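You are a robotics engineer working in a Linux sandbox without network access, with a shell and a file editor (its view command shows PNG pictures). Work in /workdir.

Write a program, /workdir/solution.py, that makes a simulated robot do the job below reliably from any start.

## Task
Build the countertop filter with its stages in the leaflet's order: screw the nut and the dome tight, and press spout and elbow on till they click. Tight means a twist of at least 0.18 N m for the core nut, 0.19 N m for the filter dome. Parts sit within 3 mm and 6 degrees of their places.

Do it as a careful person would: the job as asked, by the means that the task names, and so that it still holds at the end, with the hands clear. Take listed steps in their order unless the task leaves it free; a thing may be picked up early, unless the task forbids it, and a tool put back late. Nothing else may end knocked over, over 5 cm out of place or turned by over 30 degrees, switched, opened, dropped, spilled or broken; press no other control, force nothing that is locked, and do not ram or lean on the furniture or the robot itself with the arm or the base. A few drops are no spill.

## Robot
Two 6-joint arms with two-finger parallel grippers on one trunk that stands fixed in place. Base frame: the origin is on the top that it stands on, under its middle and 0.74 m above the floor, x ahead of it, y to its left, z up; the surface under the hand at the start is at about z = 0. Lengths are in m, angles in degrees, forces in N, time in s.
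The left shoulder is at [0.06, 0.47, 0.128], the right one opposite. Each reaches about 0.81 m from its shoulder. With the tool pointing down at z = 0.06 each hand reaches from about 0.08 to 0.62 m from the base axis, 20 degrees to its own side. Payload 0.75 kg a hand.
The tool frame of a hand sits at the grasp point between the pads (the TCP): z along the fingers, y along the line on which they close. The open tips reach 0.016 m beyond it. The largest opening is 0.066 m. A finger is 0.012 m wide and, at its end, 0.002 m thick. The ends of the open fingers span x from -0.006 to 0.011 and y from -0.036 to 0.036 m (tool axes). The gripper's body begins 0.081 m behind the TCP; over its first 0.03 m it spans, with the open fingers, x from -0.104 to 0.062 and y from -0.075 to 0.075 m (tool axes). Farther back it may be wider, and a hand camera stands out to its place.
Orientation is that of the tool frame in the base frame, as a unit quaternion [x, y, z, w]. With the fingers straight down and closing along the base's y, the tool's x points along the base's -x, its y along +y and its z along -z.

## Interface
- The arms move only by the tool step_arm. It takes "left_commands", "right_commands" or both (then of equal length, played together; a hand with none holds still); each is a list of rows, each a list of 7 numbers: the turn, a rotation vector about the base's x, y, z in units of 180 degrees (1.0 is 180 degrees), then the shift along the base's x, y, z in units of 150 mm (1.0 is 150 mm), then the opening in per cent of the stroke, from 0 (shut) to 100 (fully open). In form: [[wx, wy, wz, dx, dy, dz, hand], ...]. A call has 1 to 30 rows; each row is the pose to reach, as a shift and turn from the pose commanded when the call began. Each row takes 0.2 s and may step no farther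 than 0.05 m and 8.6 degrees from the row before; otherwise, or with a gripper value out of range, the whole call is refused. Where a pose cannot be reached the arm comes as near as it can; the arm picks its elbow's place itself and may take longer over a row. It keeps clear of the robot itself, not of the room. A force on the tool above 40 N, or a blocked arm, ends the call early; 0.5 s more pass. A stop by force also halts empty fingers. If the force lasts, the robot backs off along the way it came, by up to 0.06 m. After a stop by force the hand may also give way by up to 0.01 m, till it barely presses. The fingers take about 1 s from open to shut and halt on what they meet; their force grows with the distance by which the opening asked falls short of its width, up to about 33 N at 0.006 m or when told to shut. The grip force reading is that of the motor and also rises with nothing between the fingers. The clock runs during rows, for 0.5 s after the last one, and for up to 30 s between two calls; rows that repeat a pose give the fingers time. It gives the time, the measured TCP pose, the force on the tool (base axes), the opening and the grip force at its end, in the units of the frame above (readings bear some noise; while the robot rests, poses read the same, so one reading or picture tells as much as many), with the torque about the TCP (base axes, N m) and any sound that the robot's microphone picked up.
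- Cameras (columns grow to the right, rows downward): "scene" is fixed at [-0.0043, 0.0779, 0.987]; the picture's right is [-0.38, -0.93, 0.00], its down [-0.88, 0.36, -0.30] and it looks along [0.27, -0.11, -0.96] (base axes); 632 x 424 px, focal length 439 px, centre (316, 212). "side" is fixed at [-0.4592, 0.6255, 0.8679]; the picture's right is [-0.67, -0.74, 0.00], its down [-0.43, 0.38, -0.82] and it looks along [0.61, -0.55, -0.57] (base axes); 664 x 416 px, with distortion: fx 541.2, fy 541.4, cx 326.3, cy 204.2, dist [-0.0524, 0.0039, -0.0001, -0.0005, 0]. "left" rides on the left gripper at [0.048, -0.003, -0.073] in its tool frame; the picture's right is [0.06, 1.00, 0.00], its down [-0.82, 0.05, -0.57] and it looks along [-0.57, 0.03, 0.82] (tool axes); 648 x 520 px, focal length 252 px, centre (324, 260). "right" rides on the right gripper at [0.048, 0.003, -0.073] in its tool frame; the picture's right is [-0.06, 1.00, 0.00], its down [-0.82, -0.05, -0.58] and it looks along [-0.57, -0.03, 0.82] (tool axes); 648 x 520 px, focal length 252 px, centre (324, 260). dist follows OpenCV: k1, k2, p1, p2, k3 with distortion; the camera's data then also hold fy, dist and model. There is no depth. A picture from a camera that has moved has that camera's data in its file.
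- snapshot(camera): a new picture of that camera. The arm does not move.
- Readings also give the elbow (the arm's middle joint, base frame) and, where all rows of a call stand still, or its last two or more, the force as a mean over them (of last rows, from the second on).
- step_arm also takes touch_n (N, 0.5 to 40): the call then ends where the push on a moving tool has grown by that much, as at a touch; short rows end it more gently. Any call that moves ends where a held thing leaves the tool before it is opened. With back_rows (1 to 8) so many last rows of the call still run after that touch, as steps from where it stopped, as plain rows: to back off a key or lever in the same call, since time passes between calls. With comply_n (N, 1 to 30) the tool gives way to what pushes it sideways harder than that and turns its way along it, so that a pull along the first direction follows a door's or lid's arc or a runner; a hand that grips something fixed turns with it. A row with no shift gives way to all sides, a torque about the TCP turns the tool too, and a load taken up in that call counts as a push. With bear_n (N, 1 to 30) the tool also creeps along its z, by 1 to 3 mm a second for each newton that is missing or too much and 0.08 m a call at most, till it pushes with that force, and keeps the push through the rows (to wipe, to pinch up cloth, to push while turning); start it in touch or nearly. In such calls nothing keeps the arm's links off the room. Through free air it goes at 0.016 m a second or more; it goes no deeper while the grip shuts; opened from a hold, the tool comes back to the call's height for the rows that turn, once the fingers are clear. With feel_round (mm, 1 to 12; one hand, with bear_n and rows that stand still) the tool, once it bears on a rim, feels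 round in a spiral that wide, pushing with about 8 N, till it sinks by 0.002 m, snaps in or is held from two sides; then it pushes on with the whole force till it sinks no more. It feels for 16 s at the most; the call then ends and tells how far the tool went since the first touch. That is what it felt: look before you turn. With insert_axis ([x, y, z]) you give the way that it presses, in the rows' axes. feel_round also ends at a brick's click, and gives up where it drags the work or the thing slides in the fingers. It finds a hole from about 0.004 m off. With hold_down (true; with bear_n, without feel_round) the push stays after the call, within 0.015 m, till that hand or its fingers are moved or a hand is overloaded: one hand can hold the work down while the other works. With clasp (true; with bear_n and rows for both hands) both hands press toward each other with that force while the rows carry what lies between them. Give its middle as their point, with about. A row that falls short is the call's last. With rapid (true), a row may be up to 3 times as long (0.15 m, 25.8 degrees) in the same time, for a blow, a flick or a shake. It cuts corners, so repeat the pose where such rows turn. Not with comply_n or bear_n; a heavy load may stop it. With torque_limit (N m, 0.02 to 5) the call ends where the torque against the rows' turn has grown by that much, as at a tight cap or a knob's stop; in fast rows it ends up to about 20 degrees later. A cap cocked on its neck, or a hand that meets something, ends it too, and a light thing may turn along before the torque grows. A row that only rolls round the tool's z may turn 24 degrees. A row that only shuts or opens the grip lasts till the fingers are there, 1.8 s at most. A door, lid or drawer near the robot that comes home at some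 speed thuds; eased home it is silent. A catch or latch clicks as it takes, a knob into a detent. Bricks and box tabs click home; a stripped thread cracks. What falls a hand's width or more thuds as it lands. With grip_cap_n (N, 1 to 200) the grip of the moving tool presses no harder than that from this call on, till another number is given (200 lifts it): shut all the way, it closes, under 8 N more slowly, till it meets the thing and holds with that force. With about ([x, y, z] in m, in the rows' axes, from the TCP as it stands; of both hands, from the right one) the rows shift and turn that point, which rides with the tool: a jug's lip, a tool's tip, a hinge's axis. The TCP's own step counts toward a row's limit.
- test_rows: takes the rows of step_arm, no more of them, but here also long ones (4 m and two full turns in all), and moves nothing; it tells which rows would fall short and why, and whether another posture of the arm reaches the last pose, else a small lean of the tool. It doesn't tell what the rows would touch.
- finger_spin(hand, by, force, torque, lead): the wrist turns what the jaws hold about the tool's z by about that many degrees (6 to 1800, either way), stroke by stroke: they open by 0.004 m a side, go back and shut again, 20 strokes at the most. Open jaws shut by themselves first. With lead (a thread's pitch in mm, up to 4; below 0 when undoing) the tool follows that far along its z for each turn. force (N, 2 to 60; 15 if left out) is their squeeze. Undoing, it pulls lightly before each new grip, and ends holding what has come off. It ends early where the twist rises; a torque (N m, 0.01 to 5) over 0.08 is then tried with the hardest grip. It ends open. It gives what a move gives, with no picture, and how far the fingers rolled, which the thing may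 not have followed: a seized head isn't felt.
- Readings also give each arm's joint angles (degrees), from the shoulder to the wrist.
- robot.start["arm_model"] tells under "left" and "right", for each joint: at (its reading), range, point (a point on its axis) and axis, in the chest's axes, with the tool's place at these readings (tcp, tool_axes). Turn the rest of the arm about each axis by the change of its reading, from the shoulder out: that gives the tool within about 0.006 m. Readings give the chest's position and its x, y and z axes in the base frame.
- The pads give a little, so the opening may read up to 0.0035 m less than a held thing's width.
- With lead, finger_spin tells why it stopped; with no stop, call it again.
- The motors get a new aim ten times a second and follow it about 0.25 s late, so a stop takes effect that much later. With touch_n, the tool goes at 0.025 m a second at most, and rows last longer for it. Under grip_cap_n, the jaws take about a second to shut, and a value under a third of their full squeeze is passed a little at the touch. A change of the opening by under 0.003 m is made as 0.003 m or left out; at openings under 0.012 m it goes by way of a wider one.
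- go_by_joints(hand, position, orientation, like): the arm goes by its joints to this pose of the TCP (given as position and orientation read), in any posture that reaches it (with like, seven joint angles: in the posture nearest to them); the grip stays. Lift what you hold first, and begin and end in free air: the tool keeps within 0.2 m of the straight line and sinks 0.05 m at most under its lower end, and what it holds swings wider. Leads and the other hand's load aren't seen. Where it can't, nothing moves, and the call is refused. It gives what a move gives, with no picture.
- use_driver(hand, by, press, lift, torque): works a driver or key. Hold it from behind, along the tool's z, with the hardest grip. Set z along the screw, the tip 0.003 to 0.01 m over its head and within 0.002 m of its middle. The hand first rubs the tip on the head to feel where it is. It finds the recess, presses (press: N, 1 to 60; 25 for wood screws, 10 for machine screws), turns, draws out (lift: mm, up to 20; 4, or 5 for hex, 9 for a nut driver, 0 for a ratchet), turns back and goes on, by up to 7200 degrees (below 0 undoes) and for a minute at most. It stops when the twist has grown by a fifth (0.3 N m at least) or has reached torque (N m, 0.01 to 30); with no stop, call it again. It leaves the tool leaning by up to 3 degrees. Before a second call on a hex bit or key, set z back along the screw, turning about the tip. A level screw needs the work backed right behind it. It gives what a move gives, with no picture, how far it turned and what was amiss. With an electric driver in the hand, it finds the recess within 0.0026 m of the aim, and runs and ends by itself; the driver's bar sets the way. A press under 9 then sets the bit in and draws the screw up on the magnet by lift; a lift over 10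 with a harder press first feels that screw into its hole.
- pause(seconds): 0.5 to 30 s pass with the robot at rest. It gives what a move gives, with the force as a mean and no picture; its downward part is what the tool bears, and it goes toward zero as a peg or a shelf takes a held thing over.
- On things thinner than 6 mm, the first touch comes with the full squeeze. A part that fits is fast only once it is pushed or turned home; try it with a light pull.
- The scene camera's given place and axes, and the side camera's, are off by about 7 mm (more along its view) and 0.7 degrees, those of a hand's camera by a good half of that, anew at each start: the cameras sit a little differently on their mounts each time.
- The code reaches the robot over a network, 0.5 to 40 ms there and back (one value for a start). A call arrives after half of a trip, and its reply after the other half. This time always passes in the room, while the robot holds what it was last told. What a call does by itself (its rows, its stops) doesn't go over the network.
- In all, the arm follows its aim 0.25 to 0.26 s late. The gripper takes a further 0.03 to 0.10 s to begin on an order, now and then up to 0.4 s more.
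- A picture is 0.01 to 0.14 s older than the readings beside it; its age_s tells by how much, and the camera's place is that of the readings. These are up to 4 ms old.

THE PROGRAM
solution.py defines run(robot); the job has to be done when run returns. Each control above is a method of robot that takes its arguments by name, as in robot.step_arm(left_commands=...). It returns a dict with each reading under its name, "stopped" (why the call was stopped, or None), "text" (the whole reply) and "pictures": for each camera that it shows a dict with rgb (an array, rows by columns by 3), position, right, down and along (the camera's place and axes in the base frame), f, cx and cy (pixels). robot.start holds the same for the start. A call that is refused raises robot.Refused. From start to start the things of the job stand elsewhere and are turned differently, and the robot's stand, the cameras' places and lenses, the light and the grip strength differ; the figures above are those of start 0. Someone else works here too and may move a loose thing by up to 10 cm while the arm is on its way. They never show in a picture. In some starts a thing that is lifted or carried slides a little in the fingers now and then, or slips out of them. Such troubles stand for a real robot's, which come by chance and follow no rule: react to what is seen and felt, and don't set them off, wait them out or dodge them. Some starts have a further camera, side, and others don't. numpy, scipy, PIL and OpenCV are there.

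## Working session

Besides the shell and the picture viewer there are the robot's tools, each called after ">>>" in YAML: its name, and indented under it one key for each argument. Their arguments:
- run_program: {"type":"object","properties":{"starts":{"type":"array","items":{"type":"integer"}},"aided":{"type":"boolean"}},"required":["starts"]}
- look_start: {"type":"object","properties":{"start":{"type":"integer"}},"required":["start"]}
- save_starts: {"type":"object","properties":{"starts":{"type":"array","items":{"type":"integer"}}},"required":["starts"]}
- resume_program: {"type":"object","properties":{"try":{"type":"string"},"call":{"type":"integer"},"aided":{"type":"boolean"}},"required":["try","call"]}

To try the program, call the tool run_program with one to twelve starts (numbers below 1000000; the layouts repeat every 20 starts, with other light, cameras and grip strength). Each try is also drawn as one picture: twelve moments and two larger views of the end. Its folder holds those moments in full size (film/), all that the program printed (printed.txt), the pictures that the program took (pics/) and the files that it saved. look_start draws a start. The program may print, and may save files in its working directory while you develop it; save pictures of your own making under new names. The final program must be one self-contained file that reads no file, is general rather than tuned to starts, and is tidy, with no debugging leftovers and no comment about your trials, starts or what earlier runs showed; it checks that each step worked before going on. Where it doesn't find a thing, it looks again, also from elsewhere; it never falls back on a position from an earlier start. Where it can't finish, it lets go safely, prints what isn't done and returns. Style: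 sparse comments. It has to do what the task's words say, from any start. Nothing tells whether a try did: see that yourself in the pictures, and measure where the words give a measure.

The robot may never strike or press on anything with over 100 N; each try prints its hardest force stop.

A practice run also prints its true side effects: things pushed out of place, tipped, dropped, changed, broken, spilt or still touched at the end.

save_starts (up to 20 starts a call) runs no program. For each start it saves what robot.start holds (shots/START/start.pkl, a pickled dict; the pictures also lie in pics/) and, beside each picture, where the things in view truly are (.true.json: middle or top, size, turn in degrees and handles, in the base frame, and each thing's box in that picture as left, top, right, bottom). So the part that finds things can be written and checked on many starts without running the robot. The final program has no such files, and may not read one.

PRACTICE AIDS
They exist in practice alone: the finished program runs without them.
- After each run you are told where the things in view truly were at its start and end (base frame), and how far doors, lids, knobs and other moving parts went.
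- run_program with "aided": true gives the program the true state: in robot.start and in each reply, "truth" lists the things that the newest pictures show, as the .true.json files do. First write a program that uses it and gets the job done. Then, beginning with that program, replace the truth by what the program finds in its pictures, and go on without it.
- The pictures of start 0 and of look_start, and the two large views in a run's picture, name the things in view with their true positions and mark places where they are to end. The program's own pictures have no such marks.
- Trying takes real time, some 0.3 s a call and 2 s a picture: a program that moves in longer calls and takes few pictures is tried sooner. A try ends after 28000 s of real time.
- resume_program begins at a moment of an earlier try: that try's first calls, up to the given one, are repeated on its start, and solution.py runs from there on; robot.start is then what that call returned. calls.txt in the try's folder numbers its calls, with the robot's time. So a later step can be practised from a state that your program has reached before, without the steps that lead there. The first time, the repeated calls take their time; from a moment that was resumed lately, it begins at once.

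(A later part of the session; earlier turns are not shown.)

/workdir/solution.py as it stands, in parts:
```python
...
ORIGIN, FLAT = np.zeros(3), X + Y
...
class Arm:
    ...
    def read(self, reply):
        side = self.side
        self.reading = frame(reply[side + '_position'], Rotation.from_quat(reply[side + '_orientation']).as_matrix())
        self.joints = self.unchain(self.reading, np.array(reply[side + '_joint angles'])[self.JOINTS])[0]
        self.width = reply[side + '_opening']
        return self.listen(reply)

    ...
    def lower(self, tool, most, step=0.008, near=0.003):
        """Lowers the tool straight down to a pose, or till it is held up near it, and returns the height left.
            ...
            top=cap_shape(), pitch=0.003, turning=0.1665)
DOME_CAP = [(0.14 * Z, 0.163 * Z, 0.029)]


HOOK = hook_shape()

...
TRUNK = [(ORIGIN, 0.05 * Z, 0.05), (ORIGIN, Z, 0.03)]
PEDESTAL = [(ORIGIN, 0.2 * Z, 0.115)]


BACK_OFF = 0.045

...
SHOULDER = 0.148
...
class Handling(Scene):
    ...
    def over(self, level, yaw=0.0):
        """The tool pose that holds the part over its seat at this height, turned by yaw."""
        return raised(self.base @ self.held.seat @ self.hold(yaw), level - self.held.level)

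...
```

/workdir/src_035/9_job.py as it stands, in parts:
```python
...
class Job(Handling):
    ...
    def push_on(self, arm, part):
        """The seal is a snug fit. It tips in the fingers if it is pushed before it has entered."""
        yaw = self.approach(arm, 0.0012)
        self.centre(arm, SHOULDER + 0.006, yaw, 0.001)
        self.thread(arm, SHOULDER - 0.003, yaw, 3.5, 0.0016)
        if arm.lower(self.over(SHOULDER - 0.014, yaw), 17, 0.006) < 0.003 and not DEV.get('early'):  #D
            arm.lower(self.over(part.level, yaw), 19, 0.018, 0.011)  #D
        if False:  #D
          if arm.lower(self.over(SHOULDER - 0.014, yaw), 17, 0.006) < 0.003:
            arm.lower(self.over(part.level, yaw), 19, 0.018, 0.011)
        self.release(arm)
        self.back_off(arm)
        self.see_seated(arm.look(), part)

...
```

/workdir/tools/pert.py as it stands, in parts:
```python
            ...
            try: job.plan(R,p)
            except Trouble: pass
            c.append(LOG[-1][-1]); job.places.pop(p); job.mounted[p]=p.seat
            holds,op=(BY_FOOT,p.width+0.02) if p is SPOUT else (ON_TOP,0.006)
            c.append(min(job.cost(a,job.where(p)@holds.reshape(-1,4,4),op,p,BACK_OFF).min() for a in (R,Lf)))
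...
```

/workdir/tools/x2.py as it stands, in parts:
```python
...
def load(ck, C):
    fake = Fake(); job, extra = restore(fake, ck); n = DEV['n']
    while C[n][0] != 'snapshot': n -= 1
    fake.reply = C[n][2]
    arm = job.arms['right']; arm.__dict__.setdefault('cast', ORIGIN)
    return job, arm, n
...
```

```bash
cd /workdir && sed -n 1360,1804p solution.py
```

```text
        if self.places[part][2, 3] < 0.008:
            holds = frame(np.maximum(0.0005 - transform(holds, TIP)[..., 2:], 0) * Z) @ holds
        cost = self.cost(arm, self.places[part] @ holds, part.width + 0.02, part, 0.05) + part.penalty
        if part.round:
            cost += self.cost_at_seat(arm, part, holds).min(1, keepdims=True)
        else:
            cost += (self.cost_at_seat(arm, part, turned(Z, ASKEW) @ holds[:, None]) + ASKEW_COST).min(1)
        if cost.min() > 20:
            raise Trouble(f'there is no room to grasp the {part.name}')
        self.firm = not part.penalty.flat[cost.argmin()]
        return holds.reshape(-1, 4, 4)[cost.argmin()]

    def pick(self, arm, part):
        self.inspect(arm, part)
        if part is SPOUT:
            self.see_spout(arm)
        shape, sigma = SOCKETED if part is SPOUT else part.shape, spread((1, 1, 4 if part is ELBOW else 0.01), 3)
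        for _ in range(4):
            guess, hold = self.places[part], self.plan(arm, part)
            arm.opening = min(part.width + 0.022, FULL_OPENING)
            hover = max(0.022, part.height + 0.008 - transform(hold, TIP)[2])
            self.travel(arm, guess @ (hold @ frame(-0.05 * Z) if part is SPOUT else raised(hold, hover)))
            view = arm.look()
            fit = locate(view, shape, guess, sigma, 3 * sigma)
            if fit.quality < 0.55:
                raise Trouble(f'the {part.name} is not where it was')
            self.places[part] = fit.pose if part is SPOUT else levelled(fit.pose)
            if np.linalg.norm(gap(guess, fit.pose)[3:]) < 0.006:
                break
        if part is not SPOUT:
            arm.settle(self.places[part] @ raised(hold, hover - 0.008), 0.001, 0.004)
        self.taken_from = self.places[part]
        self.close_on(arm, part, hold)
        arm.move(raised(arm.tool, 0.045 if part is SPOUT else 0.025), 0.01, rest=0)
        if part is SPOUT:
            self.fixtures += placed(SOCKET.solids, self.taken_from)

    def close_on(self, arm, part, hold):
        goal = self.where(part) @ hold
        self.shunned.append(goal)
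        if part is SPOUT:
            arm.settle(goal @ frame(-0.04 * Z), 0.0015, 0.004)
            arm.move(goal @ frame(-0.006 * Z), 0.012)
        if arm.lower(goal, 6) > 0.004:
            raise Trouble(f'the fingers are held up above the {part.name}')
        arm.settle(goal, 0.001, 0.002, 1)
        arm.grip(0, part.squeeze)
        if part is SPOUT and arm.width > part.width + 0.003:
            arm.grip(part.width + 0.02)
            arm.move(raised(arm.tool, 0.003), 0.002)
            arm.grip(0, part.squeeze)
        if not self.grips(arm, part):
            raise Trouble(f'the fingers did not close on the {part.name}')
        self.held, self.grasp = part, inverse(arm.tool) @ self.where(part)
        if not part.round:
            self.taken = self.grasp = squared(self.grasp @ part.tube) @ inverse(part.tube)
        self.shunned.pop()
        (self.mounted if part in self.mounted else self.places).pop(part)

    def grips(self, arm, part):
        return arm.opening == 0 and -0.005 < arm.width - part.width < 0.003

    def over(self, level, yaw=0.0):
        """The tool pose that holds the part over its seat at this height, turned by yaw."""
        return raised(self.base @ self.held.seat @ self.hold(yaw), level - self.held.level)

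    def hold(self, yaw):
        """The tool's pose at the seat. For a round part, yaw is that of the hand in the room."""
        tool = inverse(self.grasp)
        return turned(Z, yaw - (facing(tool) + heading(self.base[:, 0]) if self.held.round else 0)) @ tool

    def misplaced(self, arm):
        """How far the held part is beside its seat's axis, how high it is above the base, and how much it leans."""
        pose = inverse(self.base) @ arm.tool @ self.grasp
        return np.linalg.norm(pose[:2, 3] - self.held.seat[:2, 3]), pose[2, 3], angle(pose[:3, 2], Z)

    def see_both(self, arm):
        if not self.grips(arm, self.held):
            raise Trouble(f'the {self.held.name} has slipped out of the fingers')
        view = arm.look()
        self.see_held(arm, view)
        self.see_base(view, self.misplaced(arm)[1])

    def centre(self, arm, level, yaw, within):
        for _ in range(4):
            arm.settle(self.over(level, yaw), min(within, 0.0008), 0.002)
            self.see_both(arm)
            aside, _, lean = self.misplaced(arm)
            if aside < within and lean < 1.5:
                break

    def approach(self, arm, within):
        """Brings the held part just above what it goes over. Returns the yaw at which it does so."""
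        part = self.held
        yaws, extra = (ALL_ROUND, 0) if part.round else (ASKEW, ASKEW_COST)
        yaw = yaws[(self.cost_at_seat(arm, part, self.hold(yaws)) + extra).argmin()]
        tool = self.over(part.entry + 0.015, yaw)
        away = rotate(tool, arm.mount[:3, 3]) if part.round else rotate(self.base, part.seat[:3, 3])
        shares = np.array([1, 0.7, 0.4, 0])
        tools = frame(np.outer(shares, (0.05 if part is DOME else 0.02) * unit(away * FLAT))) @ tool
        self.travel(arm, tools[(self.cost(arm, tools, part.width, part) - 2 * shares).argmin()])
        self.see_both(arm)
        self.centre(arm, part.entry + 0.006, yaw, within)
        return yaw

    def thread(self, arm, level, yaw, most, near=0.0035):
        """Lowers the held part to this height. If held up, it is lifted and tried at the likeliest spot left."""
        part = self.held
        odds, shift = bell(SPOTS, 0.0007 + 0.005 * part.height), ORIGIN
        for tries in range(7):
            if (left := arm.lower(frame(shift) @ self.over(level, yaw), most + tries / 2, 0.004, near)) < near:
                self.base = frame(shift) @ self.base
                return
            missed = ((arm.touch @ self.grasp)[:3, 3] - transform(self.base, part.seat[:3, 3])) * FLAT
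            odds *= 1 - 0.9 * bell(SPOTS - missed, 0.0008)
            shift = SPOTS[(bell(SPOTS[:, None] - SPOTS, 0.001) @ odds).argmax()]
            arm.ease()
            arm.move(raised(arm.tool, 0.006), 0.003)
            if part is not DOME:  # The stages behind its glass would mislead the camera.
                self.see_both(arm)
            arm.settle(frame(shift) @ self.over(level + left + 0.006, yaw), 0.0008, 0.002)
        raise Trouble(f'the {part.name} is held up above its seat')

    def release(self, arm, play=0.012):
        arm.ease()
        part, self.held = self.held, None
        self.mounted[part] = inverse(self.base) @ arm.tool @ self.grasp
        arm.grip(min(part.width + play, FULL_OPENING))

    def put_back(self, arm, insist=False):
        """Sets the held part down where it came from, unless the pin there keeps it from standing."""
        part, tool = self.held, self.taken_from @ inverse(self.grasp)
        self.travel(arm, raised(tool, 0.04))
        for _ in range(5):
            arm.settle(raised(tool, 0.032 if part is SPOUT else 0.022))
            down = arm.lower(raised(tool, -0.001), 4, 0.005) < 0.005
            arm.ease()
            if down:
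                break
        if not (down or insist):
            return arm.move(raised(tool, 0.04), 0.01)
        self.held, self.places[part] = None, self.taken_from
        arm.grip(min(part.width + 0.02, FULL_OPENING))
        self.back_off(arm)

    def back_off(self, arm):
        """Draws the hand back along its fingers; at the end of its reach, less far or leaning."""
        for lean, share in itertools.product((0, -10, -20), (1, 0.8, 0.6)):
            tool = arm.tool @ turned(Y, lean) @ frame(-share * BACK_OFF * Z)
            if arm.solve(tool, arm.joints)[1] > 0:
                return arm.move(tool, 0.015)

    def come_to(self, arms, part, holds, opening):
        """Brings the best placed arm in front of a part that is on the base. Returns it and its hold."""
        holds = holds.reshape(-1, 4, 4)
        poses = np.array([self.where(part), self.base @ part.seat])[:, None]
        costs = [self.cost(arm, poses @ holds, opening, part, BACK_OFF).max(0) for arm in arms]
        chosen, best = np.unravel_index(np.argmin(costs + np.arange(len(arms))[:, None]), np.shape(costs))
        if costs[chosen][best] > 20:
            raise Trouble(f'there is no room to get at the {part.name}')
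        arm = self.take_turn(arms[chosen])
        arm.opening = max(opening, 0.03)
        self.travel(arm, self.where(part) @ holds[best] @ frame(-BACK_OFF * Z))
        self.see_seated(arm.look(), part)
        return arm, holds[best]

    def take_turn(self, arm):
        """Gets the other arm out of the way, and this one ready."""
        self.park(next(other for other in self.arms.values() if other is not arm))
        if not arm.calibrated:
            self.calibrate(arm)
        return arm

    def lift_off(self, arm):
        """Lifts a part well clear of the base. One that is nearly home, or would lift the base too, is left on it."""
        part, (aside, level, _) = self.held, self.misplaced(arm)
        if aside < 0.004 and level < (SHOULDER - 0.004 if part is SEAL else part.level + 0.007):
            self.release(arm, 0.02)
            self.back_off(arm)
        elif aside < 0.03 and level < part.entry + 0.03:
            tools = raised(arm.tool, part.entry - level + np.array([0.04, 0.03, 0.02, 0.012])[:, None])
            arm.move(tools[np.argmax(arm.solve(tools, arm.joints)[1] > 0)], 0.01)

    def withdraw(self):
        """Gets the hands clear after a step went wrong."""
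        for arm in self.arms.values():
            arm.ease()
            if self.held and self.grips(arm, self.held):
                self.lift_off(arm)
                continue
            if self.held and arm.opening == 0:
                if self.misplaced(arm)[0] < 0.01:
                    self.mounted[self.held] = self.held.seat
                self.held = None
            if self.clearance(arm.tool, hand_points(arm.width)) < 0.02:
                arm.grip(min(max(arm.width + 0.012, 0.03), FULL_OPENING))
                self.back_off(arm)


SNUG, TIGHT = 0.12, 0.26
STROKE = 165
ATTEMPTS = 6


class Job(Handling):
    """Each part is put on, and then made fast."""

    def slide_on(self, arm, part):
        yaw = self.approach(arm, 0.0012)
        self.thread(arm, max(SHOULDER - 0.008, part.level), yaw, 7)
        arm.lower(self.over(part.level - 0.0005, yaw), 12, 0.025)
        self.release(arm)
        self.back_off(arm)
        self.see_seated(arm.look(), part)

    def push_on(self, arm, part):
        """The seal is a snug fit. It tips in the fingers if it is pushed before it has entered."""
        yaw = self.approach(arm, 0.0012)
        self.centre(arm, SHOULDER + 0.006, yaw, 0.001)
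        self.thread(arm, SHOULDER - 0.003, yaw, 3.5, 0.0016)
        entered = arm.lower(self.over(SHOULDER - 0.014, yaw), 17, 0.006) < 0.003
        if entered:
            arm.lower(self.over(part.level, yaw), 19, 0.018, 0.011)
        self.release(arm)
        self.back_off(arm)
        self.see_seated(arm.look(), part)

    def press_down(self, arm, part):
        """Presses on a disc with a fingertip on either side of the core till it is seated.

        Pressed off its middle, it tips and jams, so the aim shifts towards the side that has stayed high.
        """
        yaw = facing(arm.tool)
        ahead, aim = rotate(turned(Z, yaw), X), -0.001
        lowest, stalls = np.inf, 0
        while (level := self.mounted[part][2, 3]) > part.level + 0.002:
            lowest, stalls = (level, 0) if level < lowest - 0.002 else (lowest, stalls + 1)
            if stalls > 3:
                raise Trouble(f'the {part.name} does not go down')
            aim = np.clip(aim - 0.006 * self.where(part)[:3, 2] @ ahead, -0.005, 0.003)
            tool = pointing(self.base[:3, 3] + aim * ahead, yaw, 38) @ frame(-TIP)
            arm.settle(raised(tool, level + part.height + 0.009), 0.001)
            arm.grip(0.022)
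            arm.lower(raised(tool, part.level + part.height - 0.004), 26 + 2 * stalls, 0.012, 0 if stalls else 0.0045)
            self.mounted[part] = frame((transform(arm.tool, TIP)[2] - self.base[2, 3] - part.height) * Z)
            arm.ease()
            arm.opening = 0.05
            self.back_off(arm)
            self.see_seated(arm.look(), part)

    def set_nut(self, arm, part):
        self.thread(arm, part.level + 0.006, self.approach(arm, 0.001), 5)
        self.release(arm, 0.028)

    def set_dome(self, arm, part):
        yaw = self.approach(arm, 0.001)
        self.thread(arm, SHOULDER - 0.014, yaw, 6)
        arm.lower(self.over(BOSS_TOP + 0.008, yaw), 5, 0.016)
        self.thread(arm, part.level + 0.005, yaw, 6)
        self.release(arm)

    def on_axis(self, arm, part):
        """The pose in which the hand holds the nut or the dome, and rolls about its axis."""
        return pointing(self.where(part)[:3, 3] + part.turning * Z, facing(arm.tool), 0) @ frame(arm.offset * FLAT)

    def headroom(self, arm, part):
        """How far the hand can rise from there, up to where the fingers are well clear of the part."""
        rises = np.linspace(0, part.height + 0.026 - part.turning, 9)
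        return rises[arm.solve(raised(self.on_axis(arm, part), rises[:, None]))[1] > 3].max(initial=-1)

    def rise(self, arm, part):
        arm.settle(raised(self.on_axis(arm, part), max(self.headroom(arm, part), 0)), 0.0015, 0.004, 1)

    def straddle(self, arm, part):
        """Lowers the open fingers to either side of the part, and sees that they stay there when the arm relaxes."""
        for _ in range(3):
            self.rise(arm, part)
            goal = self.on_axis(arm, part)
            if arm.lower(goal, 7) < 0.004:
                arm.settle(goal, 0.001, 0.002, 0.8)
                arm.relax()
                if (np.abs(gap(arm.tool, goal)[3:]) < 0.003).all():
                    return
            arm.ease()
        raise Trouble(f'the fingers do not get round the {part.name}')

    def turn(self, arm, part, to, step, twist):
        """One stroke clockwise, pushing down so that the base stays put. Returns whether the twist stopped it."""
        opening = arm.opening
        self.straddle(arm, part)
        arm.grip(0)
        if not self.grips(arm, part):
            raise Trouble(f'the fingers did not close on the {part.name}')
        arm.move(arm.tool, push=12 if twist == TIGHT else 9)
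        stopped = arm.roll(to, step, torque_limit=twist)
        arm.relax()
        arm.grip(opening)
        return 'torque' in (stopped or '')

    def tighten(self, arm, part):
        """Turns in long strokes till the part seats, then slowly up to the twist. The hand turns back above it."""
        if self.headroom(left := self.arms['left'], part) > self.headroom(arm, part):
            self.back_off(arm)
            arm, _ = self.come_to([left], part, part.grasps, min(part.width + 0.028, FULL_OPENING))
        snug = tight = False
        for _ in range(18):
            above = self.see_seated(arm.look(), part)
            self.rise(arm, part)
            snug, tight = snug and above < 0.002, tight and above < 0.002
            if tight or not snug or arm.spin > STROKE - 40:
                arm.relax()
                arm.roll(0 if tight or snug else -STROKE)
            if tight:
                return self.back_off(arm)
            if snug:
                snug = tight = self.turn(arm, part, arm.spin + 40, 2, TIGHT)
            else:
                snug = self.turn(arm, part, STROKE, 11.5 if above < part.pitch + 0.001 else 23, SNUG)
        raise Trouble(f'the {part.name} does not get tight')

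    def plug_on(self, arm, part):
        """The click locks a plug's turn, and the held spout's hook is out of sight: it is left loose at first."""
        yaw = self.approach(arm, 0.001)
        self.thread(arm, part.level + 0.002, yaw, 4)
        grasp = self.grasp
        self.see_both(arm)
        _, level, lean = self.misplaced(arm)
        if level > part.level + 0.009 or lean > 18:
            raise Trouble(f'the {part.name} is not on its nipple')
        self.grasp = grasp
        self.set_plug(arm, part, part is ELBOW and self.firm and not yaw)

    def clicked(self):
        return any(arm.clicked for arm in self.arms.values())

    def set_plug(self, arm, part, press):
        if press and not self.clicked():
            arm.lower(self.over(part.level - (0.011 if part is SPOUT else 0.008)), 32, 0.004, 0)
        self.release(arm, 0.02 if part is SPOUT else 0.012)
        self.mounted[part] = upright(part.seat[:3, 3], heading(self.mounted[part][:, 0]))
        self.back_off(arm)
        self.see_seated(arm.look(), part)
        if self.clearance(arm.tool, hand_points(arm.width)) < 0.015:
            self.back_off(arm)

    def press_top(self, arms, part):
        """Presses with both fingertips, set apart so that the part doesn't turn under them."""
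        arm, hold = self.come_to(arms, part, ON_TOP, 0.006)
        arm.grip(0.006)
        home = self.base @ part.seat @ hold
        arm.settle(raised(home, 0.009), 0.001)
        arm.lower(raised(home, -0.006), 32, 0.004, 0)
        arm.ease()
        arm.opening = 0.04
        self.back_off(arm)
        self.see_seated(arm.look(), part)
        return arm

    def press_home(self, arm, part):
        """Turns a loose plug the right way and presses it till it clicks, with either hand."""
        arms = [arm, self.arms['left']]
        for tries in range(4):
            if part is SPOUT:
                self.see_spout(arm)
            askew = abs(heading(self.mounted[part][:, 0]))
            if self.clicked():
                if askew > 6:
                    print(f'The {part.name} has clicked, but is turned by {askew:.0f} degrees.')
            elif part is ELBOW and askew < 2.5 + tries / 2:
                arm = self.press_top(arms, part)
            else:
                arm, hold = self.come_to(arms, part, BY_FOOT if part is SPOUT else part.grasps, part.width + 0.02)
                if part is SPOUT:  # Loose, it rests at least this high.
                    self.mounted[part][2, 3] = max(self.mounted[part][2, 3], part.level + 0.002)
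                self.close_on(arm, part, hold)
                arm.settle(self.over(self.misplaced(arm)[1]), 0.001, 0.002)
                self.set_plug(arm, part, part is SPOUT and askew < 12)
            if self.clicked():
                return
        raise Trouble(f'the {part.name} does not click')

    def recover(self, arm, part, attempt):
        """Finds out where things are after a step went wrong."""
        self.withdraw()
        if self.held and attempt == 3 and part is not SPOUT:
            self.put_back(arm)
        self.survey()
        in_doubt = not self.held and (part in self.mounted or part.round and attempt > 2)
        if in_doubt and arm.calibrated and not self.clicked():
            self.seek(arm, part)

    def install(self, part):
        arm = self.arms['left' if part in (SEAL, *STAGES) else 'right']
        put_on, make_fast = {
            SEAL: (self.push_on, self.press_down),
            NUT: (self.set_nut, self.tighten), DOME: (self.set_dome, self.tighten),
            SPOUT: (self.plug_on, self.press_home), ELBOW: (self.plug_on, self.press_home),
        }.get(part, (self.slide_on, self.press_down))
        self.shunned = []
        for hand in self.arms.values():
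            hand.clicked = False
        for attempt in range(ATTEMPTS):
            try:
                if attempt:
                    self.recover(arm, part, attempt)
                self.take_turn(arm)
                if arm.side == 'right' and SPOUT not in (*self.places, *self.mounted, self.held):
                    self.see_spout(arm)
                if part not in self.mounted:
                    if not self.held:
                        self.pick(arm, part)
                    put_on(arm, part)
                elif part.round:
                    self.come_to([arm], part, part.grasps, min(part.width + 0.028, FULL_OPENING))
                make_fast(arm, part)
                self.mounted[part] = part.seat
                return self.built.append(part)
            except Trouble as trouble:
                reason = trouble
        raise reason

    def leave(self):
        """Sets down what is still held, and takes both hands away."""
        for _ in range(2):
            try:
                if len(self.built) < len(PARTS):
                    self.withdraw()
                for arm in self.arms.values():
                    if self.held and self.grips(arm, self.held):
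                        self.put_back(arm, insist=True)
                    self.park(arm)
                return
            except Trouble as trouble:
                print(f'While taking the hands away: {trouble}.')


def run(robot):
    job = Job(robot)
    try:
        job.survey()
        for part in PARTS:
            job.install(part)
    except Trouble as trouble:
        print('Not done:', ', '.join(part.name for part in PARTS if part not in job.built), f'({trouble}).')
    job.leave()
```

```bash
cd /workdir && ls shots | head -100 | tr '\n' ' '; echo; ls shots/200 shots/200/pics; python3 - <<'E'
import json
d=json.load(open('/workdir/shots/200/pics/000_scene.true.json'))
print(json.dumps(d)[:1500])
E
grep -v "step_arm$\|snapshot$" runs/048_start300/calls.txt | head -20
```

```text
0 1 10 11 12 13 14 15 16 17 18 19 2 200 201 202 203 204 205 206 207 208 209 210 211 212 213 214 215 216 217 218 219 220 221 222 223 224 225 226 227 228 229 230 231 232 233 234 235 236 237 238 239 240 241 242 243 244 245 246 247 248 249 250 251 252 253 254 255 256 257 258 259 260 261 262 263 264 265 266 267 268 269 270 271 272 273 274 275 276 277 278 279 3 4 5 53 6 7 8 
shots/200:
pics
start.pkl

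shots/200/pics:
000_left.json
000_left.png
000_left.true.json
000_right.json
000_right.png
000_right.true.json
000_scene.json
000_scene.png
000_scene.true.json
000_side.json
000_side.png
000_side.true.json
{"time_s": 0.0, "things": [{"name": "filter base", "centre": [0.24, -0.061, 0.082], "size": [0.17, 0.12, 0.164], "yaw": 132.0, "tilt": 0, "foot_top_z": [0.0, 0.164], "box": [281, 195, 385, 297]}, {"name": "core seal", "centre": [0.297, 0.189, 0.014], "size": [0.038, 0.038, 0.004], "yaw": 87.0, "tilt": 0, "foot_top_z": [0.012, 0.016], "box": [183, 210, 204, 230]}, {"name": "sediment stage", "centre": [0.344, 0.121, 0.014], "size": [0.044, 0.044, 0.02], "yaw": 87.0, "tilt": 0, "foot_top_z": [0.004, 0.024], "box": [218, 181, 244, 207]}, {"name": "alloy stage", "centre": [0.261, 0.256, 0.014], "size": [0.044, 0.044, 0.02], "yaw": 87.0, "tilt": 0, "foot_top_z": [0.004, 0.024], "box": [142, 228, 169, 254]}, {"name": "carbon stage", "centre": [0.417, 0.182, 0.014], "size": [0.044, 0.044, 0.02], "yaw": 87.0, "tilt": 0, "foot_top_z": [0.004, 0.024], "box": [186, 148, 209, 172]}, {"name": "mineral stage", "centre": [0.254, 0.126, 0.014], "size": [0.044, 0.044, 0.02], "yaw": 87.0, "tilt": 0, "foot_top_z": [0.004, 0.024], "box": [215, 229, 241, 255]}, {"name": "stone stage", "centre": [0.351, 0.251, 0.014], "size": [0.044, 0.044, 0.02], "yaw": 87.0, "tilt": 0, "foot_top_z": [0.004, 0.024], "box": [147, 180, 174, 207]}, {"name": "pressure plate", "centre": [0.216, -0.244, 0.016], "size": [0.042, 0.042, 0.008], "yaw": 93.0, "tilt": 0, "foot_top_z": [0.012, 0.02], "box": [425, 242, 450, 266]}, {"name": "core nut", "centre": [0.219, -0.309, 0.011], "size": [0.029, 0.029, 0.014], "yaw": -87.0
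```

```bash
cd /workdir && grep -n "as trouble\|entered" src/*.py; grep -n "#" solution.py
```

```text
src/7_sight.py:91:            except Trouble as trouble:
src/7_sight.py:173:            except Trouble as trouble:
src/7_sight.py:215:            except Trouble as trouble:
src/9_job.py:20:        """The seal is a snug fit. It tips in the fingers if it is pushed before it has entered."""
src/9_job.py:24:        entered = arm.lower(self.over(SHOULDER - 0.014, yaw), 17, 0.006) < 0.003
src/9_job.py:25:        entered &= not DEV.get('early')  #D
src/9_job.py:26:        if entered:
src/9_job.py:235:            except Trouble as trouble:
src/9_job.py:251:            except Trouble as trouble:
src/9_job.py:261:    except Trouble as trouble:
118:# Colours as log(R/G), log(B/G), log(G), each with its tolerance.
553:# A wall may stand this close beside the right arm, whose elbow swings back towards it.
556:# Corners of a finger as its camera sees them: both sides of the tip, the inner and the outer root.
880:# In the tool frame: the middle of the pads, and the fingers' lowest corner when the hand leans.
920:# Just clear of the sleeve: fingertips that rub on it turn the spout, but it stops them if the tube slips.
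929:# Held by its branch, the elbow can be reached in more ways, but it tips when pushed hard.
1118:# The ways in which the spout may be turned and lean while it is loose.
1340:# Where the arm cannot put a plug on the right way round, it may put it on turned by so much, at this cost.
1343:# Where a seat may truly be, about the place at which it is seen.
1478:            if part is not DOME:  # The stages behind its glass would mislead the camera.
1732:                if part is SPOUT:  # Loose, it rests at least this high.
```

```bash
cd /workdir && python3 - <<'E'
import json, numpy as np, cv2
tiles=[]
for s in range(200,220):
    d=json.load(open(f'shots/{s}/pics/000_scene.true.json'))
    t=[t for t in d['things'] if 'leaflet' in t['name']][0]
    im=cv2.imread(f'shots/{s}/pics/000_scene.png')
    l,tp,r,b=t['box']
    l,tp=max(l,0),max(tp,0)
    c=cv2.resize(im[tp:b,l:r],(380,320),interpolation=cv2.INTER_CUBIC)
    cv2.putText(c,str(s%20),(4,312),0,0.8,(0,0,255),2)
    tiles.append(c)
m=np.vstack([np.hstack(tiles[i:i+5]) for i in range(0,20,5)])
cv2.imwrite('/tmp/leaflets.png',m)
E
```

```text
(no output)
```

View /tmp/leaflets.png

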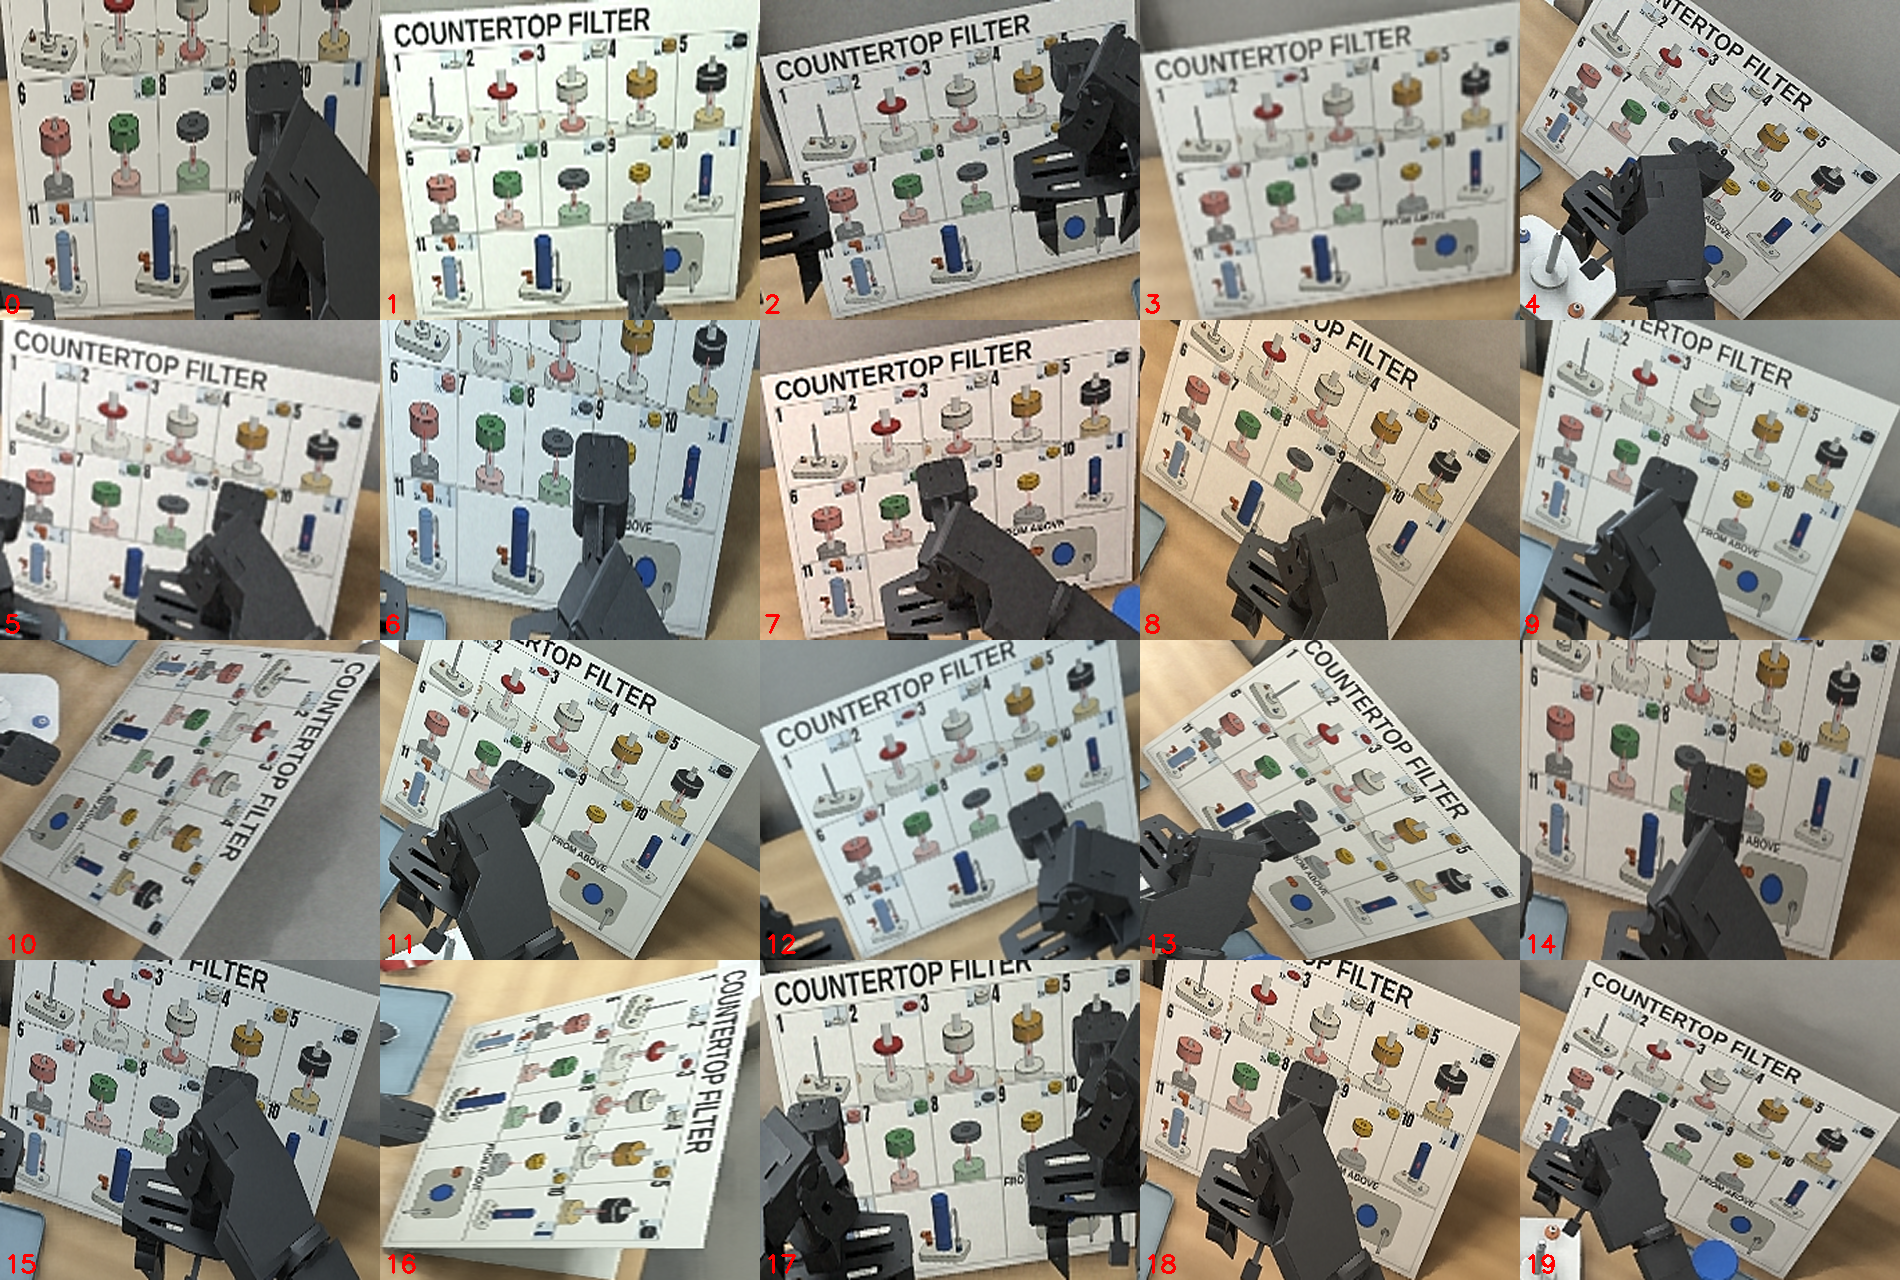

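```bash
cd /workdir && python3 - <<'E'
import re
s=open('solution.py').read()
old=s
s=s.replace("""            except Trouble as trouble:
                continue
""","""            except Trouble:
                continue
""")
s=s.replace("""            except Trouble as trouble:
                self.mounted.pop(part, None)
""","""            except Trouble:
                self.mounted.pop(part, None)
""")
s=s.replace("""        entered = arm.lower(self.over(SHOULDER - 0.014, yaw), 17, 0.006) < 0.003
        if entered:
""","""        if arm.lower(self.over(SHOULDER - 0.014, yaw), 17, 0.006) < 0.003:
""")
s=s.replace("""DOME_CAP = [(0.14 * Z, 0.163 * Z, 0.029)]


HOOK""","""DOME_CAP = [(0.14 * Z, 0.163 * Z, 0.029)]
HOOK""")
s=s.replace("""PEDESTAL = [(ORIGIN, 0.2 * Z, 0.115)]


BACK_OFF""","""PEDESTAL = [(ORIGIN, 0.2 * Z, 0.115)]
BACK_OFF""")
open('solution.py','w').write(s)
E
diff exp/final_048.py solution.py; python3 tools/lint.py solution.py; python3 -c "
import importlib.util as u
sp=u.spec_from_file_location('s','/workdir/solution.py'); m=u.module_from_spec(sp); sp.loader.exec_module(m); print('ok', len(m.PARTS))"; grep -n "open(\|import \|DEV\|truth" solution.py; cp solution.py exp/final_049.py
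```

```text
907,908d906
< 
< 
948,949d945
< 
< 
1192c1188
<             except Trouble as trouble:
---
>             except Trouble:
1268c1264
<             except Trouble as trouble:
---
>             except Trouble:
1308c1304
<             except Trouble as trouble:
---
>             except Trouble:
1580,1581c1576
<         entered = arm.lower(self.over(SHOULDER - 0.014, yaw), 17, 0.006) < 0.003
<         if entered:
---
>         if arm.lower(self.over(SHOULDER - 0.014, yaw), 17, 0.006) < 0.003:
unused def run
attrs never read set()
globals once ['run']
long lines []
ok 11
5:import itertools
7:import cv2
8:import numpy as np
9:from scipy.optimize import least_squares
10:from scipy.spatial.transform import Rotation
```

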